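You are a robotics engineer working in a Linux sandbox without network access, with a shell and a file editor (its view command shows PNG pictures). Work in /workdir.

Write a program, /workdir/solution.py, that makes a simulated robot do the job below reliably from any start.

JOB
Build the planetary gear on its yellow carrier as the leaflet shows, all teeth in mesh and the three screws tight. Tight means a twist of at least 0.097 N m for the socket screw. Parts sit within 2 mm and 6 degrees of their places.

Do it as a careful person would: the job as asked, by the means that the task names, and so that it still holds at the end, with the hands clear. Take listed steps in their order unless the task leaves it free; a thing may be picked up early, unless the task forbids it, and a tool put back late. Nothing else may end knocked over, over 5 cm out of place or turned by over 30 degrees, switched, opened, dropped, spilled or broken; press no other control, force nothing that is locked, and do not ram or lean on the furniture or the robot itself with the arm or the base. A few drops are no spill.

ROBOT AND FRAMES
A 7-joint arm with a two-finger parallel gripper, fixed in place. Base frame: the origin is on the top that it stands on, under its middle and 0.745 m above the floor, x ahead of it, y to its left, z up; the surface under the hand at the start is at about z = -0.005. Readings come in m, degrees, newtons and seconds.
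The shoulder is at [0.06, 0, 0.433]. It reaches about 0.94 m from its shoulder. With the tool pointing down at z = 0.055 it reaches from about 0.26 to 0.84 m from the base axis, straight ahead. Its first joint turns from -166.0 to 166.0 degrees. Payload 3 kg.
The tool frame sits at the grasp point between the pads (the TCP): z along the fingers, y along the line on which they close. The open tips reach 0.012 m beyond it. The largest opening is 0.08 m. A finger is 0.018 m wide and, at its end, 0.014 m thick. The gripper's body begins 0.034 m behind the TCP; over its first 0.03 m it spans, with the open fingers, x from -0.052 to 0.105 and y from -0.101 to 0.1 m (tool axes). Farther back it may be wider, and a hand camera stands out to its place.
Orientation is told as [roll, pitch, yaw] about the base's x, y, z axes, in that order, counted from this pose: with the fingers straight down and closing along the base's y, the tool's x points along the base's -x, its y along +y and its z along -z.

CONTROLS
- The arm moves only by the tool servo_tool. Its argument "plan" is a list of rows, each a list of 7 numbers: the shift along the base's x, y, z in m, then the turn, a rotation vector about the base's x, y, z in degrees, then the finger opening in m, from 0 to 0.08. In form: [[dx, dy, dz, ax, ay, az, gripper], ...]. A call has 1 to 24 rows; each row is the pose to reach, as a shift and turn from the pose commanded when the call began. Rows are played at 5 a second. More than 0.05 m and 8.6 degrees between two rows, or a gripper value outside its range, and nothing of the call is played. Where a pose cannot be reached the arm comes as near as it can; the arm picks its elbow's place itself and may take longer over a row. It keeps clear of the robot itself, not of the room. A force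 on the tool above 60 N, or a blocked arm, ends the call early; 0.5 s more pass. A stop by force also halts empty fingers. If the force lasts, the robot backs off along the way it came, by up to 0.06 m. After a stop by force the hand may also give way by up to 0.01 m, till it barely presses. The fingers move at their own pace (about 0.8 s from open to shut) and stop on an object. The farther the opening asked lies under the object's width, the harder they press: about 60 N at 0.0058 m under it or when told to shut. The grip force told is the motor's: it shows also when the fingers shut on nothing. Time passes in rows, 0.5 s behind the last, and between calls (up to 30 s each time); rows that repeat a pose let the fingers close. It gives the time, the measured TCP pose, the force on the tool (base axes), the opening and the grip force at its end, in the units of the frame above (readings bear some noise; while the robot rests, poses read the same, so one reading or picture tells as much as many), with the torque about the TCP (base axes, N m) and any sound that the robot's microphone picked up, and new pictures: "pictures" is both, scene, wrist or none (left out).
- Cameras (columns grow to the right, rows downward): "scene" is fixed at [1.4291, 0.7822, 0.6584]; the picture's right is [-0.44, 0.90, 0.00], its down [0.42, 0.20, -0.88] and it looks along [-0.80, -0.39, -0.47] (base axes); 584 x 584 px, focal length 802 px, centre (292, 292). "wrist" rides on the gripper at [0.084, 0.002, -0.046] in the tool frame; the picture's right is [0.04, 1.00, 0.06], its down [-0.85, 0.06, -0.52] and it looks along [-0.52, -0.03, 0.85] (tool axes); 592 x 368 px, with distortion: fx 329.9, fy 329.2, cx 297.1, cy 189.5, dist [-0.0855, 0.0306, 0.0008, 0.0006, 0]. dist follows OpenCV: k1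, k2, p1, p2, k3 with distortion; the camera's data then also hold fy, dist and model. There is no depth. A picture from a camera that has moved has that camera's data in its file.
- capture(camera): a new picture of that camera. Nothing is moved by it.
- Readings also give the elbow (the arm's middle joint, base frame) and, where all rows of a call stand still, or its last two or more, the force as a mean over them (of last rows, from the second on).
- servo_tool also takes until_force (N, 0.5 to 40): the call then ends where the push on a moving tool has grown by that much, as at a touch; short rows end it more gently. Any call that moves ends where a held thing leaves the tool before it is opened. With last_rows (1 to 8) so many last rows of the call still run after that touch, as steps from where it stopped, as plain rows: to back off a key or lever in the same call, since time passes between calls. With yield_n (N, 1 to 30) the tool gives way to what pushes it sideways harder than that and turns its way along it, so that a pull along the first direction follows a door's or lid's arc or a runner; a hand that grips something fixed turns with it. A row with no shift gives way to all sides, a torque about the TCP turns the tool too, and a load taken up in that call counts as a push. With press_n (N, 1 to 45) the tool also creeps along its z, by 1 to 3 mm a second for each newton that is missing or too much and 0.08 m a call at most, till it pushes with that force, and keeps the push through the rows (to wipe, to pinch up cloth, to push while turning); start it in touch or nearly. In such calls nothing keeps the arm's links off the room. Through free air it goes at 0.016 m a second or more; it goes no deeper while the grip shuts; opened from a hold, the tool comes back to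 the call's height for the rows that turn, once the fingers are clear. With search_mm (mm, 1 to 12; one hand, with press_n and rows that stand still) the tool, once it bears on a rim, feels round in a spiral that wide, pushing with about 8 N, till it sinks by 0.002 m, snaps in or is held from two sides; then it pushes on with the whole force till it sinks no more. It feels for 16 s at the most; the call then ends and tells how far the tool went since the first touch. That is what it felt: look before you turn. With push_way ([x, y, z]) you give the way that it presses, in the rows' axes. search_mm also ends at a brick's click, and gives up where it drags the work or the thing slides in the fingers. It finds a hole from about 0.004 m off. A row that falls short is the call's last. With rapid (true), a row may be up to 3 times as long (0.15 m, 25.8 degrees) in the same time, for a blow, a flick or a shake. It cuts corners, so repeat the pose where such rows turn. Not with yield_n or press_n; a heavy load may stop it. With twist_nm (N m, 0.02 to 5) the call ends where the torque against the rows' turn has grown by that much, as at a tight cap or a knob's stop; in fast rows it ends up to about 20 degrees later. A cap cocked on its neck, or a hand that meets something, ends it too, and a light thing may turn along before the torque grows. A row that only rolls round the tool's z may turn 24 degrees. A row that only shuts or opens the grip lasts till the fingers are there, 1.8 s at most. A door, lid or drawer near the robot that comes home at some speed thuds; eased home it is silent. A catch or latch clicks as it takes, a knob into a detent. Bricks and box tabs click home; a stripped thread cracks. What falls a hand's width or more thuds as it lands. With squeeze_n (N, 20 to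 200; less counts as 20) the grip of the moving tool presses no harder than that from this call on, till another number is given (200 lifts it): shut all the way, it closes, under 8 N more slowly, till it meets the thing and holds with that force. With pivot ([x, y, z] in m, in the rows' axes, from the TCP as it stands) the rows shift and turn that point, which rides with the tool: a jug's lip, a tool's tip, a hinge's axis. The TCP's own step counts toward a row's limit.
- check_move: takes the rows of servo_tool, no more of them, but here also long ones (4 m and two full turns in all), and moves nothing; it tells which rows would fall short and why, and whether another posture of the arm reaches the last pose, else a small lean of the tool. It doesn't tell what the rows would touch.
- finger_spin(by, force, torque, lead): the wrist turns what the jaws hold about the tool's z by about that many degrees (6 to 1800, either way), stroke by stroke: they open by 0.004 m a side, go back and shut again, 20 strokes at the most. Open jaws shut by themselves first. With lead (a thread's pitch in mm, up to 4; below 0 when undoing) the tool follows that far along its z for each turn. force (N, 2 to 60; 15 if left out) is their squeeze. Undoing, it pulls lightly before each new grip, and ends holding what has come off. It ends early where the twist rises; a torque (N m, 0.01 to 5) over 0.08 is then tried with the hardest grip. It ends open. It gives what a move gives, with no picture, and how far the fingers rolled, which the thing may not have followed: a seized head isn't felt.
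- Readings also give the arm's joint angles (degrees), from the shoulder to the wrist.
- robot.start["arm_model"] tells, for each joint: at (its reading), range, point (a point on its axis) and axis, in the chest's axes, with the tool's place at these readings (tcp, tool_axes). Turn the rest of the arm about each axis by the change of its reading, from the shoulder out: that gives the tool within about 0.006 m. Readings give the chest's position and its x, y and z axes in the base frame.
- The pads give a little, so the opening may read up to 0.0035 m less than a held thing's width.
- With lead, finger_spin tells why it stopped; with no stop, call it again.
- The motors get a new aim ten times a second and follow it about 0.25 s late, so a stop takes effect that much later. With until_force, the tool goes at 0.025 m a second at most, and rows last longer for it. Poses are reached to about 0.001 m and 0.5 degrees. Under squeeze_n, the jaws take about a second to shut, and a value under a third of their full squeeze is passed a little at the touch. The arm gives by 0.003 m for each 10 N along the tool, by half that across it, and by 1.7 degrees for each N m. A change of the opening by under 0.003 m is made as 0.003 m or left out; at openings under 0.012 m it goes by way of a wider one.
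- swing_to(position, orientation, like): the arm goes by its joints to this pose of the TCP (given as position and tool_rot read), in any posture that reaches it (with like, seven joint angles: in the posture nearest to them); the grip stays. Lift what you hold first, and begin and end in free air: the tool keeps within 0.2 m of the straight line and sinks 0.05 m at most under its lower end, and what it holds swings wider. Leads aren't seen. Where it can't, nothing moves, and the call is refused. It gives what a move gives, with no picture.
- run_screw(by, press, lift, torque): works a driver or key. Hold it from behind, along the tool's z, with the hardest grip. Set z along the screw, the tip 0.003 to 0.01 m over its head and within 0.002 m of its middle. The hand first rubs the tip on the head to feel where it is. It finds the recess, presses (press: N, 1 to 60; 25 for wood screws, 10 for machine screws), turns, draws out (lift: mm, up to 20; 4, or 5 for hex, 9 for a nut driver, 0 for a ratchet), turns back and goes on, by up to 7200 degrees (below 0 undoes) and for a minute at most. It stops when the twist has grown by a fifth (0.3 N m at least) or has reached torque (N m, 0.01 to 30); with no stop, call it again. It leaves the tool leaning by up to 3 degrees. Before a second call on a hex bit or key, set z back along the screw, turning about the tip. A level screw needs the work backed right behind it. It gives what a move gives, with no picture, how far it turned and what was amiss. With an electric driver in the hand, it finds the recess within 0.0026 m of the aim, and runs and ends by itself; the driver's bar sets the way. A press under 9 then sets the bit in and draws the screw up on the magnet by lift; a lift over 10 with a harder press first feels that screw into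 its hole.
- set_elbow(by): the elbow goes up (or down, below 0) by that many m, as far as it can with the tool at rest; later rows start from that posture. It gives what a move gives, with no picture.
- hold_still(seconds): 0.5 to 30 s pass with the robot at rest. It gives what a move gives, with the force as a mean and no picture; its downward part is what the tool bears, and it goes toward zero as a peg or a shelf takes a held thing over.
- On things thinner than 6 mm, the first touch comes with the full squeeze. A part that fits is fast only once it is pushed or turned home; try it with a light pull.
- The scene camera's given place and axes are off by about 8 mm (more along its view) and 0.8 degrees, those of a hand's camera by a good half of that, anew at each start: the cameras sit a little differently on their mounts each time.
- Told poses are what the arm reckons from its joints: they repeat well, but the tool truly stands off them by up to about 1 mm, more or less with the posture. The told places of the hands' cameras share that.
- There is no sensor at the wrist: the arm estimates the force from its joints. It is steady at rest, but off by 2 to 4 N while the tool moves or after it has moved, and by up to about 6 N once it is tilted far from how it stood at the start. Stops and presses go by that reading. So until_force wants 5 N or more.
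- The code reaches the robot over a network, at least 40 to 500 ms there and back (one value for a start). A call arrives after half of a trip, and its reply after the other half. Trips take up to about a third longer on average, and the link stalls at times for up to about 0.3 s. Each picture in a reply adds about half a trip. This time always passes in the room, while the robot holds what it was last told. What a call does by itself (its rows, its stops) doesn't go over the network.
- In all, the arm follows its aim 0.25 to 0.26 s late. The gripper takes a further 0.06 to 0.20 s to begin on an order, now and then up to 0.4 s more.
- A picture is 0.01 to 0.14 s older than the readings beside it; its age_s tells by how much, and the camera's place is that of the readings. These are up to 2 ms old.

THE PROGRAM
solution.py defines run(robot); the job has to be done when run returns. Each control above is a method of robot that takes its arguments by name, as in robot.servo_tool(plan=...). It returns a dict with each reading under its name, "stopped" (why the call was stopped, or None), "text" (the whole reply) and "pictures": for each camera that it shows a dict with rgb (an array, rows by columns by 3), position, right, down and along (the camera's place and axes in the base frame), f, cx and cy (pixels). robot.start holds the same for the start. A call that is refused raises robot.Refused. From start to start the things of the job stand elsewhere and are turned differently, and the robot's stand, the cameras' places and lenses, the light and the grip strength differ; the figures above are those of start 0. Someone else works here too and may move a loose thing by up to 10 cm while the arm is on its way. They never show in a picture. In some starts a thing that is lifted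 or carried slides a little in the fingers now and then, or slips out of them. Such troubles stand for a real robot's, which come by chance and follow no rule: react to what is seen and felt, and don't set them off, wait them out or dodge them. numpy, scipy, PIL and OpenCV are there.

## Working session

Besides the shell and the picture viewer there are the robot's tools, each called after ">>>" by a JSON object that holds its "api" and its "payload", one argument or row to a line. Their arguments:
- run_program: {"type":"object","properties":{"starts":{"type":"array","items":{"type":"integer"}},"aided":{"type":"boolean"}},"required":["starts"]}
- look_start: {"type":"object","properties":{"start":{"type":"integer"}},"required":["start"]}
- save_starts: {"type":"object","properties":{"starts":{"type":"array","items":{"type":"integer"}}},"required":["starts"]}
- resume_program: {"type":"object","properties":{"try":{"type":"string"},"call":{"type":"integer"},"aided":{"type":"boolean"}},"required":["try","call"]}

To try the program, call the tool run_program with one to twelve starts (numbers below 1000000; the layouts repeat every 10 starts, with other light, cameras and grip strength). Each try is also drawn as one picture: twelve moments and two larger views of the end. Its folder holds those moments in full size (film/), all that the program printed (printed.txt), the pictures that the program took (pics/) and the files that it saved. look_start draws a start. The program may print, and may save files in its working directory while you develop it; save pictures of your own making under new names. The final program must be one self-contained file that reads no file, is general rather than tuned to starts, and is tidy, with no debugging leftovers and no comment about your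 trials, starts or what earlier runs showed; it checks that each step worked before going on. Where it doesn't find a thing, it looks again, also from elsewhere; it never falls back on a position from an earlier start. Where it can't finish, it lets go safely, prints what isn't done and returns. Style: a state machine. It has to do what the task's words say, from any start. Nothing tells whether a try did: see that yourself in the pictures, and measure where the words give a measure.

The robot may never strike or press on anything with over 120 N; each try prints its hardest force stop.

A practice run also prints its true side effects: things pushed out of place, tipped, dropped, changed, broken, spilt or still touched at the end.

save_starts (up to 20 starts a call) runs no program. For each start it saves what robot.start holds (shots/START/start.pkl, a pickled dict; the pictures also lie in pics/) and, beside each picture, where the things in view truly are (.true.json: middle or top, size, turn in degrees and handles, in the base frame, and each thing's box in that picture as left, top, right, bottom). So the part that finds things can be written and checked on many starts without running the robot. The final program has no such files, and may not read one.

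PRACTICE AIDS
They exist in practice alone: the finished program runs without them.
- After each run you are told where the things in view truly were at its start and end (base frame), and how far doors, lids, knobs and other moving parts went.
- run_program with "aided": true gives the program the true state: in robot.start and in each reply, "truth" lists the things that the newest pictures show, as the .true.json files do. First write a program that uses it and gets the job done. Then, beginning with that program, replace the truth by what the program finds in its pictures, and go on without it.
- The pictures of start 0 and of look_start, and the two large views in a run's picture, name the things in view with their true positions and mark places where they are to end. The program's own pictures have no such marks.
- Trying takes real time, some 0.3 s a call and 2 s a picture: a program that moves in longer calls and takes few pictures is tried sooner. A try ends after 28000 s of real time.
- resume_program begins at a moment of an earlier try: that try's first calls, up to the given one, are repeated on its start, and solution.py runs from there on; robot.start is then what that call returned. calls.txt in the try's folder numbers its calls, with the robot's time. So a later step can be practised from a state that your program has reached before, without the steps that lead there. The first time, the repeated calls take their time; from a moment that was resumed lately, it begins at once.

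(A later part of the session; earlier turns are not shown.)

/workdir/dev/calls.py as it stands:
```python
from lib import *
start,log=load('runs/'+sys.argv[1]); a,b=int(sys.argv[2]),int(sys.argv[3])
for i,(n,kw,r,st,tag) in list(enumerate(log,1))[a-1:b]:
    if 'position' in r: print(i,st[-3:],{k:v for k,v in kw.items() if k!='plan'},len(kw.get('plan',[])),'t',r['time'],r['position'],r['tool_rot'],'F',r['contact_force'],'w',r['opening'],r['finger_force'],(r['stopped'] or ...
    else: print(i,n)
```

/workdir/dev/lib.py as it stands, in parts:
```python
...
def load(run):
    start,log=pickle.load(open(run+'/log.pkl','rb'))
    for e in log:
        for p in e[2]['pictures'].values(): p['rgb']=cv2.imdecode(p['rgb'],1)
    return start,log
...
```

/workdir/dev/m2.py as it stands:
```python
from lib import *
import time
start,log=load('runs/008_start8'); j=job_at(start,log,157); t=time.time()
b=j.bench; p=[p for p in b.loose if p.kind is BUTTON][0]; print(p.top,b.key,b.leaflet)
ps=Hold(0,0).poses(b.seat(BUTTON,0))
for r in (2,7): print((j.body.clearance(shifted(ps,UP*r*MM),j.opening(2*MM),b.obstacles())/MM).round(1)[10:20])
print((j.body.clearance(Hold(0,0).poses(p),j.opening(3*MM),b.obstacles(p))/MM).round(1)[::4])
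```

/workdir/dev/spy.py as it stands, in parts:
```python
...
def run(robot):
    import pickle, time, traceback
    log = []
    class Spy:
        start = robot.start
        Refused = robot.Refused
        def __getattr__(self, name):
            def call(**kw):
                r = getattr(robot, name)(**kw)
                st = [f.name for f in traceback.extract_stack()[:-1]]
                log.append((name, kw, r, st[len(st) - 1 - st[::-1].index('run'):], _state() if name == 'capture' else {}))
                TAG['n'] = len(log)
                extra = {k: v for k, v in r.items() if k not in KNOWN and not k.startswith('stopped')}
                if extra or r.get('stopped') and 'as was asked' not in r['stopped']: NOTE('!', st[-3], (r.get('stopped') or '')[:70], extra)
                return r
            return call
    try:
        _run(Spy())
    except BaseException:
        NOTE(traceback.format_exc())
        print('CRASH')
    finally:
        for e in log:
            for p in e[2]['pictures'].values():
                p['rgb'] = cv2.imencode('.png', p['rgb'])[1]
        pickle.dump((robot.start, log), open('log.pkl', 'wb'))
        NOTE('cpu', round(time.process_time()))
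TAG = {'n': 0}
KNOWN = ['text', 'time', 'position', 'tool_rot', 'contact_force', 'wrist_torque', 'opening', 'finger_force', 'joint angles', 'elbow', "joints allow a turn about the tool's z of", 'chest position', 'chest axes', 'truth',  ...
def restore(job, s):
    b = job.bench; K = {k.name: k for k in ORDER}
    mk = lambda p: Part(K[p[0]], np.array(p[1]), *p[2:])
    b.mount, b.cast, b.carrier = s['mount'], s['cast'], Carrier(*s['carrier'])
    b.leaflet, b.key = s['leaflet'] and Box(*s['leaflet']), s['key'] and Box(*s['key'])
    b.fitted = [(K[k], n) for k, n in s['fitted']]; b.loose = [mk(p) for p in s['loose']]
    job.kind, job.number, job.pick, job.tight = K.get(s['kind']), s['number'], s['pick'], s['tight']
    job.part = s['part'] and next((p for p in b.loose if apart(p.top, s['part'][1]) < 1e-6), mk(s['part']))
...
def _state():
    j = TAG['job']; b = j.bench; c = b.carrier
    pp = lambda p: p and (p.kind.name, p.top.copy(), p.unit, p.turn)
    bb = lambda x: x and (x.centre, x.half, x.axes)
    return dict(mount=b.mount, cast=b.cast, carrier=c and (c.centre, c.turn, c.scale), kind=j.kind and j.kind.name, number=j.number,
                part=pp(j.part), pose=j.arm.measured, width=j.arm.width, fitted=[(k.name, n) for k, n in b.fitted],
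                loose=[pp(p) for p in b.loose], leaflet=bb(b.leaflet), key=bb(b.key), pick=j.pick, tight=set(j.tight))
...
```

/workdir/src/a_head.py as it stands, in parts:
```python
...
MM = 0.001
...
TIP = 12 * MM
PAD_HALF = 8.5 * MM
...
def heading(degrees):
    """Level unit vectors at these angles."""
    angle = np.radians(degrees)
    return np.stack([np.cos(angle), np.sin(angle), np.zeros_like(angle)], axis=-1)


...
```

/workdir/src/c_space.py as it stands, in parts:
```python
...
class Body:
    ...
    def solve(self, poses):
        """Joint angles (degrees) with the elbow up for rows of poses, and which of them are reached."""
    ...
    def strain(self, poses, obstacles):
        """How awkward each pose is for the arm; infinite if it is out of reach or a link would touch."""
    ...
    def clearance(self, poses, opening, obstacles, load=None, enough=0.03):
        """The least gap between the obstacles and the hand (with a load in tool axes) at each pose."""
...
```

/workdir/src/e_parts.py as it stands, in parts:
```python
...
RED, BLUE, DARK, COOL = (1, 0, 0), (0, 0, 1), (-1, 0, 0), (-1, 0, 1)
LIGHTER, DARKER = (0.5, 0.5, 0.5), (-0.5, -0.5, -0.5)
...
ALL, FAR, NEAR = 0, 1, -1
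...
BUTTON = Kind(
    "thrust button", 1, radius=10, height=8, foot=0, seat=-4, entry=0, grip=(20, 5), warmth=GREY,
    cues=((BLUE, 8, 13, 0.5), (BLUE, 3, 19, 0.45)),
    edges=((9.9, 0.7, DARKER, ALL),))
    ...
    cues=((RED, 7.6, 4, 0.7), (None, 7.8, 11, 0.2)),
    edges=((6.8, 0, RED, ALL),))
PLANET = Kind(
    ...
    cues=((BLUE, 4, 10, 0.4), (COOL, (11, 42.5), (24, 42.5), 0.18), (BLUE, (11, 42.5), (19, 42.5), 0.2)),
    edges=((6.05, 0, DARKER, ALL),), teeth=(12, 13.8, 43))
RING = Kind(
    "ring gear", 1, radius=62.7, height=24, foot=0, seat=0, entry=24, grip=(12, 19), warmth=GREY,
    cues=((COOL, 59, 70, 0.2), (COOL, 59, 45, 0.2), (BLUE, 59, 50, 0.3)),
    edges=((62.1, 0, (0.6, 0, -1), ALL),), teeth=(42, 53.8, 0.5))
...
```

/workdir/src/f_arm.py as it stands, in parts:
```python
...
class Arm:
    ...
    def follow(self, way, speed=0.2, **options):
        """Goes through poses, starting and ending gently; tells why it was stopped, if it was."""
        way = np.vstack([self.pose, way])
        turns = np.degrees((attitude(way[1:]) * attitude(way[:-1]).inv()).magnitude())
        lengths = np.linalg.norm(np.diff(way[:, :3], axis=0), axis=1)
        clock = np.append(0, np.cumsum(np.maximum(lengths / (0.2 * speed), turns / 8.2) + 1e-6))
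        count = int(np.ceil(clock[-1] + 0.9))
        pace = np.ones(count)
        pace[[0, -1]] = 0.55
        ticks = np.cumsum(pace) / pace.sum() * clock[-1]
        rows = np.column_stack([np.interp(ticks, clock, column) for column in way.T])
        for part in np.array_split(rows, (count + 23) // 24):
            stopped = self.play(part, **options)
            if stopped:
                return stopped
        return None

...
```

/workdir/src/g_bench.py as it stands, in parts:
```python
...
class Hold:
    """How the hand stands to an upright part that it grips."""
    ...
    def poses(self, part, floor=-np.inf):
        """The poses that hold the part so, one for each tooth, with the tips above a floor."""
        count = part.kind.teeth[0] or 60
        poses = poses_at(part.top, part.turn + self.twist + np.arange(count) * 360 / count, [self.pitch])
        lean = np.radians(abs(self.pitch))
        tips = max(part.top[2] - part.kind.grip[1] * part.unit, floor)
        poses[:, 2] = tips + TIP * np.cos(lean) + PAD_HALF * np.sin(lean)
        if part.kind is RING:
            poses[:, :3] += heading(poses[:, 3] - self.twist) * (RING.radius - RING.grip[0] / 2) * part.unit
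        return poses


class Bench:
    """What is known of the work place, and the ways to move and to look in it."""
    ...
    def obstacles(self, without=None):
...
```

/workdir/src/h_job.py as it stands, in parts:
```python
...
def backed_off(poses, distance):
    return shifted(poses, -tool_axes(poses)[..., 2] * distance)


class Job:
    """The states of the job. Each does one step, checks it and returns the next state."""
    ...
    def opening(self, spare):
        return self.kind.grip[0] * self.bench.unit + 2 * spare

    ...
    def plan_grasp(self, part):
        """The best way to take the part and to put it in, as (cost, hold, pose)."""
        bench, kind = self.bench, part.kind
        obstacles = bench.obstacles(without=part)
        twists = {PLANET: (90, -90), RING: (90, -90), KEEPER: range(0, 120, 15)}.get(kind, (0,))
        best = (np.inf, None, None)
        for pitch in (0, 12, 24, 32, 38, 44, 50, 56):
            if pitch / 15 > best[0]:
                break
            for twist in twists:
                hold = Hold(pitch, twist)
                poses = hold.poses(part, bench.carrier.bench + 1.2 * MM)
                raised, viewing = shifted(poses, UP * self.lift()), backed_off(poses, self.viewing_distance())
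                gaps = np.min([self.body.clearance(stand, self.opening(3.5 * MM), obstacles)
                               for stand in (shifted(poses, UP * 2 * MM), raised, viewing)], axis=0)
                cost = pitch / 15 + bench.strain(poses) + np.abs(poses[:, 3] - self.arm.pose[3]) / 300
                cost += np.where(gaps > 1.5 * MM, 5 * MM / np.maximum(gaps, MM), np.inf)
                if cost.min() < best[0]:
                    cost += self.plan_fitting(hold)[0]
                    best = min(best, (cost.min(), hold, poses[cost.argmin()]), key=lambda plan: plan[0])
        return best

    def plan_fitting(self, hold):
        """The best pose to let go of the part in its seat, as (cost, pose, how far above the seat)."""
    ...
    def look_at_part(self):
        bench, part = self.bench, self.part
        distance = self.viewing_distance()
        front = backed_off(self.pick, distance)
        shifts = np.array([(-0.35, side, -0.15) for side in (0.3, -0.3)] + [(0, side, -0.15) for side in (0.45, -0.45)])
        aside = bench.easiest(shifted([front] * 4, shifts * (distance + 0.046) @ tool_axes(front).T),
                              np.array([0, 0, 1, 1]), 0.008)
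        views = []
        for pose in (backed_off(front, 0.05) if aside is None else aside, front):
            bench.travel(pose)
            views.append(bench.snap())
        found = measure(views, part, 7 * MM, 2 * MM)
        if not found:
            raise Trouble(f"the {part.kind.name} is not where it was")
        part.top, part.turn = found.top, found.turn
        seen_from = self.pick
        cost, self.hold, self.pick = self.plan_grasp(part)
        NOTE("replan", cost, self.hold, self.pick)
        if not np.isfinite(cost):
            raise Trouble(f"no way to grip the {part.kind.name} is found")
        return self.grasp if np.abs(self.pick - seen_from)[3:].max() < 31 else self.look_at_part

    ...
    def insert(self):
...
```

```bash
cd /workdir && cat >> dev/m2.py <<'EOF'
j.kind=BUTTON
for pitch in (0,12,24):
    h=Hold(pitch,0); ps=h.poses(p)
    print(pitch,j.plan_fitting(h)); print(ps[::4,3]); print(b.strain(ps)[::4].round(1)); print((j.body.clearance(backed_off(ps,.067),j.opening(3*MM),b.obstacles(p))/MM).round(1)[::4])
print(j.body.solve(Hold(0,0).poses(p)[:2]),np.degrees(j.body.limits).T)
EOF
python3 dev/m2.py | tail -16
```

```text
[ 2.9 -8.7 -6.1  2.9  2.9  2.9  2.9  2.9 -1.9 -8.4  2.9  2.9 -5.  -5.6  2.9]
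0 (3.176159434990889, array([ 0.4742,  0.0997,  0.024 , 20.3221,  0.    ,  0.    ]), 0.002)
[   0.   24.   48.   72.   96.  120.  144.  168.  192.  216. -120.  -96.  -72.  -48.  -24.]
[inf inf inf inf inf inf inf inf inf inf inf inf inf inf inf]
[30. 30. 30. 30. 30. 30. 30. 30. 30. 30. 30. 30. 30. 30. 30.]
12 (inf, None, None)
[   0.   24.   48.   72.   96.  120.  144.  168.  192.  216. -120.  -96.  -72.  -48.  -24.]
[0.2 0.2 0.3 0.6 1.1 inf inf inf inf inf inf inf 1.  0.5 0.3]
[30.  30.  30.  30.  30.  30.  27.1 29.  29.  27.1 30.  30.  30.  30.  30. ]
24 (inf, None, None)
[   0.   24.   48.   72.   96.  120.  144.  168.  192.  216. -120.  -96.  -72.  -48.  -24.]
[0.  0.  0.2 0.5 1.6 inf inf inf inf inf inf inf 1.2 0.4 0.1]
[ 30.   30.   30.   30.   30.   18.1  23.6 -13.   -4.4  -7.   18.1  30.   30.   30.   30. ]
(array([[  9.656 ,  48.7704,   0.0321, 164.8301,   0.0174, -31.2811,   9.6277],
       [  9.6621,  48.77  ,   0.0229, 164.8306,   0.0112, -31.2811,   3.6329]]), array([False, False])) [[-164.  -99. -164.    6. -164.  -33. -209.]
 [ 164.   99.  164.  174.  164.  179.  119.]]
```

```bash
cd /workdir && python3 - <<'EOF'
s=open('src/g_bench.py').read()
s=s.replace('''        if part.kind is RING:
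            poses[:, :3] +=''','''        by_corner = self.pitch > 15
        poses[:, :3] += heading(poses[:, 3]) * (TIP * np.sin(lean) - PAD_HALF * np.cos(lean) * by_corner)
        if part.kind is RING:
            poses[:, :3] +=''').replace("np.radians(abs(self.pitch))","np.radians(self.pitch)")
open('src/g_bench.py','w').write(s)
s=open('src/h_job.py').read()
s=s.replace("(0, 12, 24, 32,","(0, 6, 12, 24, 32,")
s=s.replace('''        shifts = np.array([(-0.35, side, -0.15) for side in (0.3, -0.3)] + [(0, side, -0.15) for side in (0.45, -0.45)])
''','''        shifts = np.array([(0, side, back) for back in (-0.1, -0.4) for side in (0.42, -0.42)])
''')
open('src/h_job.py','w').write(s)
s=open('src/f_arm.py').read()
s=s.replace('''        for part in np.array_split(rows, (count + 23) // 24):''','''        for part in np.array_split(np.vstack([rows, rows[-1]]), count // 24 + 1):''')
open('src/f_arm.py','w').write(s)
s=open('src/e_parts.py').read()
s=s.replace("edges=((6.05, 0, DARKER, ALL),)","edges=((6.05, 0, None, ALL),)").replace("edges=((6.8, 0, RED, ALL),)","edges=((6.6, 0.2, RED, ALL),)")
open('src/e_parts.py','w').write(s)
EOF
cat > dev/mkres.py <<'EOF'
# mkres.py run call state  -> dev/res.py that restores the job's state at that capture call
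from lib import *
start,log=load('runs/'+sys.argv[1]); i=int(sys.argv[2]); assert log[i-1][0]=='capture'
s=log[i-1][4]; last=dict(next(e[2] for e in log[:i][::-1] if 'position' in e[2]))
st=dict(start.get('first',start)); pickle.dump((s,st,last),open('/workdir/dev/res.pkl','wb'))
open('/workdir/dev/res.py','w').write(f'''

import pickle as _p
_S, _ST, _LAST = _p.load(open('/workdir/dev/res.pkl', 'rb'))
_b = Bench.__init__
def _bi(self, robot):
    robot.start = _ST
    _b(self, robot)
Bench.__init__ = _bi
_fc = Job.find_carrier
def _first(self):
    Job.find_carrier = _fc
    restore(self, _S)
    self.arm.reading, self.arm.pose, self.arm.opening = _LAST, _S.get('cmd', _S['pose']), min(_S['width'], 0.08)
    return self.{sys.argv[3]}
Job.find_carrier = _first
''')
EOF
sed -i 's/pose=j.arm.measured,/pose=j.arm.measured, cmd=j.arm.pose.copy(),/; s/pickle.dump((robot.start, log)/pickle.dump((globals().get("_ST", robot.start), log)/' dev/spy.py
cat > nv.sh <<'EOF'
#!/bin/bash
grep -v 'stock\|^[0-9]* plan \|key Box\| turn 0.0\|^[0-9]* carrier 0.115 0 (' /workdir/runs/$1/notes.txt | sed 's/thrust //; s/needle //; s/ gear//; s/spacer //; s/socket //; s/Hold(pitch=/(/; s/twist=//' | cut -c1-${2:-150}
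EOF
chmod +x nv.sh; ./build.sh dev
```

```text
1397 solution.py
```

>>> {"api": "run_program", "payload": {
  "starts": [0,8],
  "aided": true
}}

```text
start 0: the program ran to its end; ended at 1441 s after 859 calls; force stops 1, the hardest at 60 N; side effects: none; picture: runs/009_start0/film.png
truly, at the start (base frame, m): thrust washer middle [0.55, 0.44, 0.015], turned 29.0 degrees; thrust washer middle [0.555, 0.387, 0.015], turned -167.0 degrees; thrust washer middle [0.56, 0.333, 0.015], turned 165.0 degrees; needle bearing middle [0.615, 0.455, 0.014], turned 150.0 degrees; needle bearing middle [0.617, 0.409, 0.014], turned 81.0 degrees; needle bearing middle [0.624, 0.326, 0.014], turned -177.0 degrees; planet gear middle [0.661, 0.454, 0.014], turned -62.0 degrees; planet gear middle [0.68, 0.4, 0.014], turned -21.0 degrees; planet gear middle [0.667, 0.338, 0.014], turned 127.0 degrees; spacer collar middle [0.736, 0.46, 0.017], turned -174.0 degrees; spacer collar middle [0.742, 0.406, 0.017], turned -89.0 degrees; spacer collar middle [0.747, 0.353, 0.017], turned 156.0 degrees; thrust button middle [0.577, 0.196, -0.001], turned -170.0 degrees; sun gear middle [0.663, 0.203, 0.028], turned 165.0 degrees; ring gear middle [0.216, 0.34, 0.008], turned -161.0 degrees; keeper plate middle [0.226, 0.187, 0.007], turned -178.0 degrees
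truly, at the end (base frame, m): planet gear middle [0.48, 0.243, 0.031], turned -95.0 degrees; planet gear middle [0.428, 0.209, 0.031], turned -117.0 degrees; planet gear middle [0.425, 0.271, 0.031], turned 122.0 degrees; spacer collar middle [0.429, 0.209, 0.046], turned -117.0 degrees; spacer collar middle [0.425, 0.271, 0.046], turned -140.0 degrees; spacer collar middle [0.48, 0.244, 0.046], turned 97.0 degrees; sun gear middle [0.444, 0.242, 0.053], turned 126.0 degrees; ring gear middle [0.445, 0.241, 0.029], turned 127.0 degrees; keeper plate middle [0.44, 0.234, 0.062], turned 154.0 degrees; socket screw middle [0.48, 0.244, 0.055], turned -50.0 degrees; socket screw middle [0.425, 0.272, 0.059], turned 2.0 degrees; socket screw middle [0.464, 0.212, 0.028], turned 79.0 degrees; planet carrier middle [0.445, 0.242, 0.025], turned 154.0 degrees; leaflet middle [0.445, -0.02, 0.121], turned 159.0 degrees; gear parts board middle [0.649, 0.397, 0.005], turned -174.0 degrees; hex key middle [0.037, 0.293, 0.061], turned -159.0 degrees

start 8: the program ran to its end; ended at 671 s after 429 calls; force stops 1, the hardest at 60 N; side effects: none; picture: runs/009_start8/film.png
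truly, at the start (base frame, m): thrust washer middle [0.485, -0.094, 0.01], turned 48.0 degrees; thrust washer middle [0.436, -0.063, 0.01], turned 45.0 degrees; thrust washer middle [0.386, -0.031, 0.01], turned 57.0 degrees; needle bearing middle [0.457, -0.158, 0.01], turned 86.0 degrees; needle bearing middle [0.395, -0.108, 0.01], turned 130.0 degrees; needle bearing middle [0.34, -0.073, 0.01], turned -56.0 degrees; planet gear middle [0.422, -0.192, 0.01], turned -141.0 degrees; planet gear middle [0.371, -0.152, 0.01], turned -101.0 degrees; planet gear middle [0.329, -0.119, 0.01], turned 103.0 degrees; spacer collar middle [0.392, -0.241, 0.012], turned 58.0 degrees; spacer collar middle [0.342, -0.209, 0.012], turned -15.0 degrees; spacer collar middle [0.292, -0.178, 0.012], turned 58.0 degrees; thrust button middle [0.293, 0.041, -0.004], turned 55.0 degrees; sun gear middle [0.248, 0.112, 0.022], turned 17.0 degrees; ring gear middle [0.638, 0.198, 0.003], turned 49.0 degrees; keeper plate middle [0.414, 0.253, 0.002], turned 52.0 degrees
truly, at the end (base frame, m): needle bearing middle [0.47, 0.067, 0.025], turned -59.0 degrees; planet gear middle [0.508, 0.107, 0.025], turned -126.0 degrees; planet gear middle [0.453, 0.121, 0.025], turned -80.0 degrees; planet gear middle [0.469, 0.067, 0.025], turned 65.0 degrees; spacer collar middle [0.392, -0.241, 0.012], turned 58.0 degrees; spacer collar middle [0.342, -0.209, 0.012], turned -15.0 degrees; spacer collar middle [0.292, -0.178, 0.012], turned 58.0 degrees; sun gear middle [0.476, 0.098, 0.045], turned 16.0 degrees; ring gear middle [0.638, 0.198, 0.003], turned 49.0 degrees; keeper plate middle [0.414, 0.253, 0.002], turned 52.0 degrees; socket screw middle [0.725, 0.415, 0.01], turned 7.0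 degrees; socket screw middle [0.696, 0.43, 0.01], turned 166.0 degrees; socket screw middle [0.667, 0.446, 0.01], turned 13.0 degrees; gear parts board middle [0.389, -0.136, 0.001], turned 58.0 degrees
CRASH
```

```bash
cd /workdir; ./nv.sh 009_start0 130 | grep -v 'replan\|fitting\|stroke' | awk '$1>270' | head -70; echo; ./nv.sh 009_start8 130 | grep -v 'replan\|fitting' | tail -22;  tail -2 runs/009_start8/notes.txt | rev | cut -c1-400 | rev
```

```text
272 ! look_at_carrier {'every row is in reach': ''}
274 ! carry {'taken': ''}
275 ! carry {'every row is in reach': ''}
278 inserted True [ 0.445 -0.0036 -0.2946 -0.1428 0. -0.1 ] [ 0.5 -1.8 2.3]
281 ! look_at_carrier {'every row is in reach': ''}
283 ! release {'taken': ''}
283 ===== planet 2
284 ! look_at_part {'every row is in reach': ''}
286 ! run {'taken': ''}
287 ! look_at_part {'every row is in reach': ''}
289 ! run {'taken': ''}
289 measure planet [0.6793 0.4002 0.024 ] moved [-0.4071 -0.5658 -1.182] bias [0.0308] support 0.64
289  turn 2.711 0.7164
292 grasped 41.57 [ 0.2993 0.266 -0.3146 -0.2107 -0.2 -0.2 ] [ 0.94 -1.15 1.64]
295 ! look_at_carrier {'every row is in reach': ''}
297 ! carry {'taken': ''}
298 ! carry {'every row is in reach': ''}
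301 inserted False [ 0.6486 -0.2098 -1.113 0.108 0.1 0. ] [ 0.5 -1.3 0.9]
304 ! look_at_carrier {'every row is in reach': ''}
306 ! release {'taken': ''}
306 ===== sun 0
307 ! look_at_part {'every row is in reach': ''}
309 ! run {'taken': ''}
310 ! look_at_part {'every row is in reach': ''}
312 ! run {'taken': ''}
312 measure sun [0.6621 0.2039 0.0597] moved [-1.312 -0.6326 -1.1 ] bias [0.0704] support 0.85
312  turn 14.83 0.6276
315 grasped 15.89 [ 0.6544 -0.1172 0.0859 -0.0294 0.1 0. ] [ 0.1 -1.27 0.6 ]
318 ! look_at_carrier {'every row is in reach': ''}
320 ! carry {'taken': ''}
321 ! carry {'every row is in reach': ''}
324 inserted False [ 0.8107 0.2626 -1.13 -0.1943 0. -0.1 ] [-1. -1.4 -0.6]
327 ! look_at_carrier {'every row is in reach': ''}
329 ! release {'taken': ''}
329 ===== ring 0
330 ! look_at_part {'every row is in reach': ''}
332 ! run {'taken': ''}
333 ! look_at_part {'every row is in reach': ''}
335 ! run {'taken': ''}
335 measure ring [0.2156 0.3402 0.02 ] moved [-0.3144 -1.829 -0.4093] bias [-0.0146] support 0.56
335  turn 2.057 0.7497
338 grasped 12.84 [ 0.3964 -0.1216 -0.3192 -0.1003 -0.1 -0.2 ] [-1.04 -1.7 -1. ]
341 ! look_at_carrier {'every row is in reach': ''}
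343 ! carry {'taken': ''}
344 ! carry {'every row is in reach': ''}
347 inserted False [ 0.5484 -0.0122 8.265 -0.2745 0.2 -0.2 ] [ -2. 0. -12.]
350 ! look_at_carrier {'every row is in reach': ''}
352 ! release {'taken': ''}
352 ===== collar 0
353 ! look_at_part {'every row is in reach': ''}
355 ! run {'taken': ''}
356 ! look_at_part {'every row is in reach': ''}
358 ! run {'taken': ''}
358 measure collar [0.747 0.3527 0.0209] moved [ 2.31 0.6084 -0.6766] bias [0.1726] support 0.96
361 grasped 22.83 [ 0.3822 0.0417 -0.1102 0. 0.1 -0.2 ] [ 0.76 -0.31 0.65]
364 ! look_at_carrier {'every row is in reach': ''}
366 ! carry {'taken': ''}
367 ! carry {'every row is in reach': ''}
370 inserted True [ 0.3692 0.1105 11.67 -0.1015 -0.2 0.1 ] [-0.7 -1.6 1.7]
371 ! run stopped in row 2: it sank and bears again, or is held from two sides; {'the tool went since the first touch': [-0.0006, 
371 searched it sank and bears again, or is h [-0.6308 0.5105 0.268 -0.0015 -0.1 0.1 ]
374 ! look_at_carrier {'every row is in reach': ''}
376 ! release {'taken': ''}
376 ===== collar 1
377 ! look_at_part {'every row is in reach': ''}
379 ! run {'taken': ''}
380 ! look_at_part {'every row is in reach': ''}
382 ! run {'taken': ''}
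382 measure collar [0.7412 0.4059 0.0201] moved [ 2.78 0.0611 -1.42] bias [0.1898] support 0.92
385 grasped 23.12 [-0.0835 -0.0915 0.3285 -0.2 -0.1 0. ] [ 1.97 -1.23 0.22]

411 ! go {'stops so far': '1, the hardest at 60 N'}
412 ! find_parts {'taken': ''}
413 ! look_down_at {'every row is in reach': ''}
414 ! go {'stops so far': '1, the hardest at 60 N'}
415 ! find_parts {'taken': ''}
415 ===== ring 0
416 ! look_at_part {'would fall short': 'row 19, 20, 21, 22, 23, 24 (row 19: the arm is stretched; short by 0.005 m and 0.0 degree
417 ! look_at_part {'would fall short': 'row 19, 20, 21, 22, 23, 24 (row 19: the arm is stretched; short by 0.02 m and 1.0 degrees
418 ! look_at_part {'would fall short': 'row 19, 20, 21, 22, 23, 24 (row 19: the arm is stretched; short by 0.036 m and 2.0 degree
419 ! look_at_part {'would fall short': 'row 18, 19, 20, 21, 22, 23, 24 (row 18: the arm is stretched; short by 0.017 m and 1.0 de
420 ! look_at_part {'would fall short': 'row 18, 19, 20, 21, 22, 23, 24 (row 18: the arm is stretched; short by 0.034 m and 2.0 de
421 ! look_at_part {'would fall short': 'row 18, 19, 20, 21, 22, 23, 24 (row 18: the arm is stretched; short by 0.035 m and 2.0 de
422 ! look_at_part {'would fall short': 'row 17, 18, 19, 20, 21, 22, 23, 24 (row 17: the arm is stretched; short by 0.019 m and 1.
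423 ! look_at_part {'would fall short': 'row 17, 18, 19, 20, 21, 22, 23, 24 (row 17: the arm is stretched; short by 0.021 m and 1.
424 ! look_at_part {'would fall short': 'row 16, 17, 18, 19, 20, 21, 22, 23, 24 (row 16: the arm is stretched; short by 0.006 m an
425 ! look_at_part {'would fall short': 'row 16, 17, 18, 19, 20, 21, 22, 23, 24 (row 16: the arm is stretched; short by 0.009 m an
426 ! look_at_part {'would fall short': 'row 16, 17, 18, 19, 20, 21, 22, 23, 24 (row 16: the arm is stretched; short by 0.014 m an
427 ! look_at_part {'would fall short': 'row 16, 17, 18, 19, 20, 21, 22, 23, 24 (row 16: the arm is stretched; short by 0.036 m an
427 swing [ 0.3625 -0.1768 0.2048 30. 30. 0. ] [ 0.7599 0.1325 0.1407 -4.286 44. 0. ]
428 ! go {'stops so far': '1, the hardest at 60 N'}
428 Traceback (most recent call last): File "solution.py", line 1361, in run _run(Spy()) ~~~~^^^^^^^ File "solution.py", line 1337
428 cpu 131bash: rev: command not found
bash: rev: command not found
```

```bash
cd /workdir && sed -i "s/'truth', 'pictures', 'mean force'\]/'truth', 'pictures', 'mean force', 'taken', 'every row is in reach', 'stops so far', 'the tool went since the first touch']/; s/                TAG\['n'\] = len(log)/                TAG['n'] = len(log); r['real'] = __import__('os').times().elapsed/; s/KNOWN = \[/KNOWN = ['real', /" dev/spy.py && cat > nv.sh <<'EOF'
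#!/bin/bash
grep -v "stock\|^[0-9]* plan \|key Box\| turn 0.0\|^[0-9]* carrier 0.115 0 (\|'taken'\|every row is\|! go {'stops so\|sank and bears again, or is held" /workdir/runs/$1/notes.txt | sed 's/thrust //; s/needle //; s/ gear//; s/spacer //; s/socket //; s/Hold(pitch=/(/; s/twist=//' | cut -c1-${2:-150}
EOF
./nv.sh 009_start0 130 | grep -v 'replan\|fitting\|stroke' | awk '$1>385' | head -50; echo; ./nv.sh 009_start8 130 | grep -v 'fall short' | grep -v 'grasped\|measure\|turn\|====\|replan' | tail -32; ls -la --time-style=full-iso runs/009_start*/notes.txt runs/009_start0/pics | awk 'NR<3 || NR%16==0 {print $7,$9}' | cut -c1-8,19-
```

```text
394 inserted False [ 0.0312 0.0367 -0.6757 -0.2735 0.1 -0.1 ] [ 0.6 -2.5 3.4]
399 ===== collar 2
405 measure collar [0.7358 0.4598 0.0209] moved [ 2.327 1.538 -0.6181] bias [0.0561] support 0.89
408 grasped 22.83 [ 0.4818 -0.3335 0.1115 0.1 0. 0. ] [ 2.24 -2.04 0.48]
411 ! look_at_carrier {'would fall short': 'row 17, 18, 19, 20, 21, 22, 23, 24 (row 17: joint 7 at its end (1 is at the shoulder);
412 ! look_at_carrier {'would fall short': 'row 17, 18, 19, 20, 21, 22, 23, 24 (row 17: joint 7 at its end (1 is at the shoulder);
413 ! look_at_carrier {'would fall short': 'row 17, 18, 19, 20, 21, 22, 23, 24 (row 17: joint 7 at its end (1 is at the shoulder);
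414 ! look_at_carrier {'would fall short': 'row 18, 19, 20, 21, 22, 23, 24 (row 18: joint 2, 7 at its end (1 is at the shoulder); 
415 ! look_at_carrier {'would fall short': 'row 17, 18, 19, 20, 21, 22, 23, 24 (row 17: joint 2, 7 at its end (1 is at the shoulde
416 ! look_at_carrier {'would fall short': 'row 17, 18, 19, 20, 21, 22, 23, 24 (row 17: joint 2, 7 at its end (1 is at the shoulde
417 ! look_at_carrier {'would fall short': 'row 17, 18, 19, 20, 21, 22, 23, 24 (row 17: joint 2, 7 at its end (1 is at the shoulde
418 ! look_at_carrier {'would fall short': 'row 17, 18, 19, 20, 21, 22, 23, 24 (row 17: joint 2, 7 at its end (1 is at the shoulde
419 ! look_at_carrier {'would fall short': 'row 17, 18, 19, 20, 21, 22, 23, 24 (row 17: joint 2, 7 at its end (1 is at the shoulde
420 ! look_at_carrier {'would fall short': 'row 17, 18, 19, 20, 21, 22, 23, 24 (row 17: joint 2, 7 at its end (1 is at the shoulde
421 ! look_at_carrier {'would fall short': 'row 16, 17, 18, 19, 20, 21, 22, 23, 24 (row 16: joint 2, 7 at its end (1 is at the sho
422 ! look_at_carrier {'would fall short': 'row 16, 17, 18, 19, 20, 21, 22, 23, 24 (row 16: joint 2, 7 at its end (1 is at the sho
423 ! look_at_carrier {'would fall short': 'row 16, 17, 18, 19, 20, 21, 22, 23, 24 (row 16: joint 2, 7 at its end (1 is at the sho
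424 ! look_at_carrier {'would fall short': 'row 16, 17, 18, 19, 20, 21, 22, 23, 24 (row 16: joint 2, 7 at its end (1 is at the sho
425 ! look_at_carrier {'would fall short': 'row 16, 17, 18, 19, 20, 21, 22, 23, 24 (row 16: joint 2, 7 at its end (1 is at the sho
425 swing [ 0.725 0.452 0.0805 216. 24. 0. ] [ 0.4511 0.2402 0.1416 -39.2 24. 0. ]
433 inserted True [0.2182 0.0605 0.1265 0.2033 0. 0. ] [ 0.2 -1.7 -0.2]
438 ===== keeper plate 0
445 measure keeper plate [0.2249 0.1956 0.0188] moved [ 0.2046 -0.2248 0.502 ] bias [-0.0588] support 0.71
445  turn 32.0 1
448 grasped 32.63 [ 0.2876 0.225 0.0986 0.1 -0.1 -0.1 ] [ 0.54 -1.66 1.35]
457 inserted True [ 0.7071 -0.1666 1.237 0.2245 0.1 0.2 ] [ 1.3 0.4 -1.1]
462 ===== screw 0
468 measure screw [-0.0107 0.4174 0.0262] moved [-0.4552 0.3808 0.257 ] bias [-0.0353] support 0.97
471 grasped 8.751 [ 0.1473 -0.0306 0.5463 0.3 0.3 0.2 ] [ 0.71 -0.63 0.62]
480 inserted True [-0.0828 -0.3657 0.5479 0.3115 0.3 0. ] [ 0.7 -1.8 1.3]
491 touch [ 0.2293 -0.3151 0.8581 164.2 500. -200. ]
592 ===== screw 1
598 measure screw [0.0021 0.3833 0.0271] moved [-0.1009 0.0266 1.084] bias [0.0044] support 1.03
601 grasped 8.466 [-0.0069 -0.5265 -0.3808 0. 0.4 -0.3 ] [-0.07 -1.35 0.59]
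610 inserted True [ 0.1342 -0.1077 1.675 0.0642 0.3 -0.2 ] [0.1 1.2 1.7]
634 ! run stopped in row 9: the held thing left the tool; the commanded pose is {}
664 ! run stopped in row 4: the force on the tool passed its limit at 60 N (the {'stops so far': '1, the hardest at 60 N'}
665 ! run {'stops so far': '1, the hardest at 60 N'}
666 ! run {'stops so far': '1, the hardest at 60 N'}
667 ! run {'stops so far': '1, the hardest at 60 N'}
668 ! run {'stops so far': '1, the hardest at 60 N'}
669 ! run {'stops so far': '1, the hardest at 60 N'}
670 ! run {'stops so far': '1, the hardest at 60 N'}
671 ! run {'stops so far': '1, the hardest at 60 N'}
672 ! run {'stops so far': '1, the hardest at 60 N'}
673 ! run {'stops so far': '1, the hardest at 60 N'}
674 ! run {'stops so far': '1, the hardest at 60 N'}
675 ! run {'stops so far': '1, the hardest at 60 N'}
676 ! run {'stops so far': '1, the hardest at 60 N'}
677 ! run {'stops so far': '1, the hardest at 60 N'}

278 inserted False [-0.109 -0.8421 -0.2947 0.64 -0.2 -0.2 ] [ 0.1 -0.2 5.1]
279 ! release {'stops so far': '1, the hardest at 60 N'}
291 ! grasp {'stops so far': '1, the hardest at 60 N'}
292 ! grasp {'stops so far': '1, the hardest at 60 N'}
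294 fitting 0.2704 [ 0.5084 0.1082 0.0354 106.7 0. 0. ] 0.0
301 ! insert {'stops so far': '1, the hardest at 60 N'}
301 inserted False [ 0.1731 -0.8773 -0.8587 0.3626 0.3 -0.4 ] [3.3 0.9 1.2]
302 ! release {'stops so far': '1, the hardest at 60 N'}
314 ! grasp {'stops so far': '1, the hardest at 60 N'}
315 ! grasp {'stops so far': '1, the hardest at 60 N'}
317 fitting 0.2963 [ 0.4536 0.1212 0.0354 130.7 0. 0. ] 0.0
324 ! insert {'stops so far': '1, the hardest at 60 N'}
324 inserted False [-0.0816 -0.1994 -1.051 0.5745 -0.1 -0.2 ] [2.9 1.9 0.6]
325 ! release {'stops so far': '1, the hardest at 60 N'}
337 ! grasp {'stops so far': '1, the hardest at 60 N'}
338 ! grasp {'stops so far': '1, the hardest at 60 N'}
340 fitting 0.3537 [ 0.4695 0.0669 0.0354 82.76 0. 0. ] 0.0
347 ! insert {'stops so far': '1, the hardest at 60 N'}
347 inserted False [ 0.3523 -0.42 -0.2839 0.2405 0. -0.2 ] [3.2 1.1 0.1]
348 ! release {'stops so far': '1, the hardest at 60 N'}
360 ! grasp {'stops so far': '1, the hardest at 60 N'}
361 ! grasp {'stops so far': '1, the hardest at 60 N'}
363 fitting 0.2042 [ 0.477 0.0988 0.0675 76.72 0. 0. ] 0.0
370 ! insert {'stops so far': '1, the hardest at 60 N'}
370 inserted False [-0.2823 -0.7794 -0.4412 0.255 0.1 -0.1 ] [-0.5 0.1 0.5]
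371 ! release {'stops so far': '1, the hardest at 60 N'}
380 ! go {'out of reach, approached as far as the arm can': 'row 3 (row 3: the arm is stretched; short by 0.007 m and 0.0 degrees)
380 TROUBLE a move fell short
381 ! recover {'stops so far': '1, the hardest at 60 N'}
427 swing [ 0.3625 -0.1768 0.2048 30. 30. 0. ] [ 0.7599 0.1325 0.1407 -4.286 44. 0. ]
428 Traceback (most recent call last): File "solution.py", line 1361, in run _run(Spy()) ~~~~^^^^^^^ File "solution.py", line 1337
428 cpu 131
09:36:48 runs/009_start0/notes.txt
08:51:40 runs/009_start8/notes.txt
00:00:00 010_wrist.json
00:00:00 038_wrist.json
00:00:00 066_wrist.json
00:00:00 094_wrist.json
00:00:00 146_wrist.json
00:00:00 197_wrist.json
00:00:00 246_wrist.json
00:00:00 297_wrist.json
00:00:00 345_wrist.json
00:00:00 394_wrist.json
00:00:00 443_wrist.json
00:00:00 509_wrist.json
00:00:00 666_wrist.json
```

```bash
cd /workdir && sed -i "s/! go {'stops so/! [a-z_]* {'stops so/" nv.sh; grep stroke runs/009_start0/notes.txt | awk '{printf "%s%s(%s,%.1f) ", ($3==0?"\n" $1 ": ":""), $4, $5, $6*1000}'; echo; ./nv.sh 009_start0 130 | grep -v 'replan\|fitting\|stroke' | awk '$1>665' | head -12; grep -m2 'passed its limit' runs/009_start8/notes.txt; python3 dev/calls.py 009_start0 632 636 | cut -c1-190; python3 dev/calls.py 009_start0 662 665 | cut -c1-190; grep Traceback runs/009_start8/notes.txt | tail -c 200
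```

```text
493: 0.13(0.17,9.2) 0.0(0.08,8.9) 0.0(0.13,8.9) -0.05(0.07,9.2) -0.12(-0.01,9.2) 0.04(0.2,9.2) -0.04(-0.1,9.2) 0.1(-0.01,9.2) 0.07(0.12,8.9) 0.1(0.22,8.9) 0.06(0.04,8.9) -0.06(-0.05,8.6) -0.05(0.07,8.9) 0.13(0.2,8.9) 0.14(0.22,9.2) 0.19(0.23,9.2) -0.03(0.05,9.2) 0.33(0.23,9.2) 0.13(0.11,9.2) -0.05(0.05,9.2) 0.14(0.28,8.9) -0.01(0.14,8.9) 0.01(0.22,8.9) -0.03(0.12,8.9) 0.05(0.08,8.9) 0.02(0.22,8.9) 0.04(0.11,8.9) 0.08(0.09,9.2) 0.08(0.06,9.2) -0.09(0.09,9.2) 0.05(0.25,9.2) 0.03(0.1,9.2) -0.06(0.02,8.9) 0.07(0.31,8.9) 0.06(0.18,8.4) 0.13(0.15,8.4) 0.11(0.18,8.4) 0.08(0.15,8.4) 0.16(0.19,8.6) 0.13(0.16,8.4) 0.21(0.16,8.6) 0.06(0.28,8.6) 0.09(0.26,8.6) 0.07(0.25,8.6) 0.14(0.19,8.6) 0.13(0.27,8.6) 0.02(0.13,8.6) 0.17(0.23,8.6) 0.13(0.16,8.6) 0.08(0.08,8.6) 
623: 0.14(0.27,9.2) -0.06(0.09,8.9) 0.08(0.21,8.9) 0.18(0.2,8.9) 0.16(0.38,8.6) 0.21(0.28,8.6) 0.09(0.2,0.0) -0.07(0.01,0.0) 0.1(0.3,0.0) -0.02(0.16,0.0) 0.08(0.16,0.0) 0.0(0.29,0.0) 0.06(0.14,0.0) 0.21(0.22,0.0) 0.08(0.1,0.0) 0.18(0.13,0.0) 0.11(0.06,0.0) 0.04(0.09,0.0) 0.06(0.18,0.0) 0.08(0.26,0.0) 0.12(0.17,0.0) 0.01(0.12,15.9) 0.16(0.29,0.0) 0.03(0.12,0.0) 0.11(0.12,0.0) 0.06(0.09,0.0) 0.13(0.22,0.0) 0.06(0.29,0.0) -0.08(0.04,0.0) 0.12(0.26,0.0) -0.05(0.09,0.0) 0.06(0.08,0.0) 0.09(0.26,0.0) 0.0(0.06,0.0) 0.08(0.15,0.0) 0.04(0.18,0.0) -0.09(0.06,0.0) 0.15(0.12,0.0) 0.08(0.13,0.0) 0.04(0.13,0.0) -0.06(0.15,0.0) 0.13(-0.02,0.0) -0.01(0.07,0.0) -0.06(-0.04,0.0) -0.19(-0.05,0.0) -0.01(0.1,0.0) -0.04(0.12,0.0) -0.07(0.0,0.0) -0.07(-0.01,0.0) 0.06(0.15,0.0) 
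759: 0.01(0.12,0.0) 0.02(0.08,0.0) 0.0(0.1,0.0) 0.01(0.14,0.0) 0.01(0.25,0.0) -0.06(0.1,0.0) 0.0(0.04,0.0) 0.03(0.04,0.0) -0.01(0.03,0.0) 0.0(0.04,0.0) 0.01(-0.03,0.0) 0.0(-0.05,0.0) 0.0(-0.02,0.0) 0.0(0.19,0.0) 0.08(0.12,0.0) 0.0(0.0,0.0) -0.06(-0.02,0.0) 0.01(0.02,0.0) 0.01(0.04,0.0) 0.0(-0.01,0.0) 0.02(0.04,0.0) 0.02(-0.05,0.0) 0.01(0.06,0.0) 0.0(0.08,0.0) 0.0(0.11,0.0) 0.06(0.06,0.0) -0.07(-0.03,0.0) 0.03(0.03,0.0) 0.08(0.02,0.0) 0.03(0.03,0.0) 0.02(0.1,0.0) 0.0(0.05,0.0) -0.05(-0.09,0.0) -0.01(-0.03,0.0) 0.09(0.01,0.0) 0.07(0.11,0.0) 0.03(0.0,0.0) 0.09(0.19,0.0) 0.03(-0.06,0.0) -0.04(0.04,0.0) -0.01(-0.03,0.0) 0.02(-0.05,0.0) 0.1(0.19,0.0) 0.0(0.12,0.0) 0.06(0.24,0.0) -0.03(-0.07,0.0) -0.02(-0.07,0.0) 0.0(0.04,0.0) 0.05(0.06,0.0) -0.05(0.04,0.0) 
722 ===== screw 2
728 measure screw [0.015 0.3501 0.026 ] moved [0.3208 0.5904 0.0812] bias [0.1612] support 1.08
731 grasped 8.751 [-0.2092 0.6295 0.8329 -0.4 -0.1 -0.3 ] [-2.3 -1.59 -1.1 ]
736 carrier 0.115 0 None
739 carrier 0.115 20 (array([ 8.278, -16.57 , 0.0927]), 12.68)
743 inserted False [ 0.0963 0.5991 -0.6279 -0.2452 -0.4 -0.2 ] [-3.4 -0.7 0.7]
748 carrier 0.115 0 None
751 carrier 0.115 20 (array([-0.2487, -0.0582, 0.0024]), 0.02)
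859 cpu 93
76 ! go stopped in row 5: the force on the tool passed its limit at 60 N (the {'stops so far': '1, the hardest at 60 N'}
76 TROUBLE a move was stopped (stopped in row 5: the force on the tool passed its limit at 60 N (the readings are from after the stop); the commanded pose is now the measured one)
632 ['run', 'tighten', 'play'] {'squeeze_n': 200} 10 t 966.2 [0.4021, 0.2642, 0.0723] [0.0, 0.1, -40.5] F [3.2, -0.5, 1.8] w 0.0086 60.2 
633 ['run', 'tighten', 'play'] {} 1 t 967.3 [0.4007, 0.2629, 0.0723] [-0.4, 0.1, -40.7] F [-1.4, -3.3, 4.1] w 0.0154 0.0 
634 ['run', 'tighten', 'play'] {'squeeze_n': 200} 10 t 970.2 [0.3998, 0.2662, 0.0727] [-0.1, 0.3, -40.7] F [-0.1, 0.3, 0.6] w 0.0 45.9 stopped in row 9: the held thing left the tool; th
635 ['run', 'tighten', 'play'] {} 1 t 971.3 [0.3998, 0.2662, 0.0727] [-0.1, 0.3, -40.7] F [-0.7, -2.3, 1.0] w 0.0159 0.1 
636 ['run', 'tighten', 'play'] {'squeeze_n': 200} 10 t 974.6 [0.4003, 0.2668, 0.0726] [0.3, 0.1, -41.2] F [-3.6, 4.5, 2.4] w 0.0 42.9 
662 ['run', 'tighten', 'play'] {'squeeze_n': 200} 10 t 1037.2 [0.3999, 0.2656, 0.0725] [0.3, 0.0, -41.2] F [-3.0, 1.8, 3.5] w 0.0 45.7 
663 ['run', 'tighten', 'play'] {} 1 t 1038.7 [0.399, 0.2656, 0.0723] [0.2, 0.1, -41.4] F [-0.7, -1.1, -0.8] w 0.0159 0.1 
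664 ['run', 'tighten', 'play'] {'squeeze_n': 200} 10 t 1040.1 [0.4012, 0.2641, 0.0725] [-0.1, -0.2, 7.4] F [0.9, -1.8, 0.8] w 0.0159 0.1 stopped in row 4: the force on the tool passed its
665 ['run', 'tighten', 'play'] {} 1 t 1040.9 [0.4012, 0.2642, 0.0725] [-0.1, -0.2, 7.3] F [1.4, -2.0, 0.7] w 0.0159 0.1 
```

```bash
cd /workdir && grep stroke runs/009_start0/notes.txt | awk '($1>620 && $1<640) || ($1>550 && $1<572)' | cut -c1-90; python3 -c "
import sys; sys.path.insert(0,'dev')
from lib import *
start,log=load('runs/009_start0')
for i in (492,520,560,590,621,622,624,626,628,630,632,634): print(i,log[i-1][2]['joint angles'],log[i-1][2]['contact_force'])
for i in (489,598,619,736):
    print(i,[(t['name'][:8],t['centre'],t['yaw'],t['tilt']) for t in log[i-1][2].get('truth',[]) if t['name'][:8] in('planet c','keeper p','socket s') and t['centre'][0]>.3])
print([t for t in log[488][2]['truth'] if t['name'][:4]=='sock'][:1])
start,log=load('runs/009_start8')
print(log[68][4]['leaflet'])
"; python3 dev/calls.py 009_start8 70 78 | cut -c1-190; ./nv.sh 009_start8 | head -9
```

```text
551 stroke 29 -0.09 0.09 0.0092 [-1.071 0.6849 -0.1272 -0.0358 0.6 -0.2 ]
553 stroke 30 0.05 0.25 0.0092 [-1.171 0.6849 -0.1272 -0.3358 0.6 0. ]
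555 stroke 31 0.03 0.1 0.0092 [-1.171 0.5849 -0.2272 -0.0358 0.4 0.2 ]
557 stroke 32 -0.06 0.02 0.0089 [-1.271 0.5849 -0.1272 -0.1358 0.6 0.1 ]
559 stroke 33 0.07 0.31 0.0089 [-1.971 0.5849 -0.2272 0.4642 0.6 0. ]
561 stroke 34 0.06 0.18 0.0084 [-0.4707 0.8849 -0.0272 0.0642 0.5 0. ]
563 stroke 35 0.13 0.15 0.0084 [-0.6707 0.9849 -0.0272 -0.0358 0.5 -0.1 ]
565 stroke 36 0.11 0.18 0.0084 [-0.6707 0.9849 -0.0272 0.1642 0.3 -0.1 ]
567 stroke 37 0.08 0.15 0.0084 [-0.5707 0.9849 -0.0272 0.3642 0.5 0. ]
569 stroke 38 0.16 0.19 0.0086 [-1.071 0.9849 -0.0272 0.0642 0.5 0. ]
571 stroke 39 0.13 0.16 0.0084 [-0.8707 0.9849 -0.0272 -0.0358 0.5 0. ]
623 stroke 0 0.14 0.27 0.0092 [ 0.052 -0.2517 0.5581 0.1548 0.4 0. ]
625 stroke 1 -0.06 0.09 0.0089 [ 0.052 -0.1517 0.4581 -0.0452 0.3 0. ]
627 stroke 2 0.08 0.21 0.0089 [-0.048 0.1483 0.4581 0.4548 0.2 0. ]
629 stroke 3 0.18 0.2 0.0089 [-0.048 0.0483 0.3581 0.5548 0.1 0. ]
631 stroke 4 0.16 0.38 0.0086 [0.052 1.448 0.6581 1.255 0.1 0. ]
633 stroke 5 0.21 0.28 0.0086 [0.852 0.3483 0.4581 0.7548 0.1 0. ]
635 stroke 6 0.09 0.2 0.0 [0. 0. 0. 0. 0. 0.]
637 stroke 7 -0.07 0.01 0.0 [-0.948 2.948 0.7581 0.0548 0.1 0.3 ]
639 stroke 8 0.1 0.3 0.0 [-0.948 2.148 0.6581 0.0548 0.1 0.3 ]
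492 [38.0, 35.6, -1.6, 133.8, 5.5, 11.0, 12.6] [-2.2, -1.7, 0.8]
520 [35.3, 35.6, 0.2, 133.8, 0.2, 10.8, 16.7] [-2.5, 3.7, 0.3]
560 [31.6, 35.6, 2.7, 133.6, -7.5, 11.4, 22.3] [-3.4, 3.5, -0.4]
590 [31.0, 35.6, 3.1, 133.6, -9.2, 11.4, 23.8] [-0.4, 3.6, -1.3]
621 [37.3, 31.9, 0.2, 144.3, -0.7, 4.4, 47.4] [-2.3, -2.0, 3.0]
622 [41.6, 32.0, -1.2, 144.2, 14.5, 4.0, 67.3] [-0.9, -2.7, 4.7]
624 [42.3, 32.0, -1.5, 144.1, 15.8, 4.1, 66.5] [-0.4, -1.0, 4.6]
626 [42.9, 32.1, -1.9, 144.0, 16.7, 4.2, 65.5] [-0.4, -2.0, 3.3]
628 [43.5, 32.1, -2.2, 143.9, 17.7, 4.2, 64.6] [0.2, -0.9, 3.2]
630 [42.7, 32.1, -1.8, 143.9, 15.3, 4.2, 66.0] [-0.1, 2.1, 1.8]
632 [43.2, 32.1, -2.1, 143.9, 16.6, 4.3, 65.3] [3.2, -0.5, 1.8]
634 [43.7, 32.1, -2.1, 143.8, 17.9, 4.4, 64.8] [-0.1, 0.3, 0.6]
489 [('keeper p', [0.44, 0.249, 0.062], -159.0, 0)]
598 [('keeper p', [0.44, 0.25, 0.062], -159.0, 0)]
619 [('keeper p', [0.44, 0.25, 0.062], -159.0, 0)]
736 [('keeper p', [0.441, 0.234, 0.062], 153.0, 0)]
[]
(array([0.2514, 0.4227, 0.0925]), array([0.214 , 0.1615, 0.0775]), array([[ 0.5875, -0.3985, -0.7043],
       [ 0.8092,  0.2893,  0.5113],
       [ 0.    ,  0.8704, -0.4924]]))
70 check_move
71 ['go', 'follow', 'play'] {} 18 t 141.3 [0.2973, 0.0878, 0.0854] [0.0, 5.9, 6.0] F [0.5, 1.7, -0.7] w 0.08 0.0 
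72 capture
73 check_move
74 ['go', 'follow', 'play'] {} 4 t 143.6 [0.3008, 0.0409, 0.0736] [0.0, 5.9, 6.1] F [-0.3, 1.6, -0.5] w 0.08 0.0 
75 capture
76 ['go', 'follow', 'play'] {} 5 t 146.7 [0.2952, 0.042, 0.0188] [0.2, 6.0, 6.1] F [-0.5, -0.8, 2.2] w 0.0264 0.0 stopped in row 5: the force on the tool passed its
77 ['recover', 'jaws', 'play'] {} 3 t 148.3 [0.2951, 0.042, 0.0188] [0.1, 6.0, 6.1] F [-0.5, -0.2, 1.3] w 0.0325 0.0 
78 ['go', 'follow', 'play'] {} 7 t 150.4 [0.2948, 0.0408, 0.0689] [0.1, 6.0, 6.1] F [-0.4, 0.5, -1.2] w 0.0325 0.0 
45 calibrated [-0.0022 -0.0002 0.0039 0.0021 -0.0028 0.0018] Carrier(centre=array([0.4741, 0.0998, 0.0109]), turn=20.26, scale=0.9605) [ 0.0718 -0.015
69 ===== button 0
75 measure button [ 0.2928 0.0408 -0.0009] moved [-0.077 1.091 -0.2114] bias [0.0697] support 0.88
75 replan 4.413 (6, 0) [0.294 0.041 0.0072 6. 6. 0. ]
76 ! go stopped in row 5: the force on the tool passed its limit at 60 N (the {'stops so far': '1, the hardest at 60 N'}
76 TROUBLE a move was stopped (stopped in row 5: the force on the tool passed its limit at 60 N (the readings are from after the stop); the commanded 
120 ===== button 0
126 measure button [ 0.2929 0.0409 -0.0013] moved [ 0.076 1.159 -0.6136] bias [0.1075] support 0.86
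126 replan 4.537 (6, 0) [ 0.294 0.0415 0.0067 30. 6. 0. ]
```

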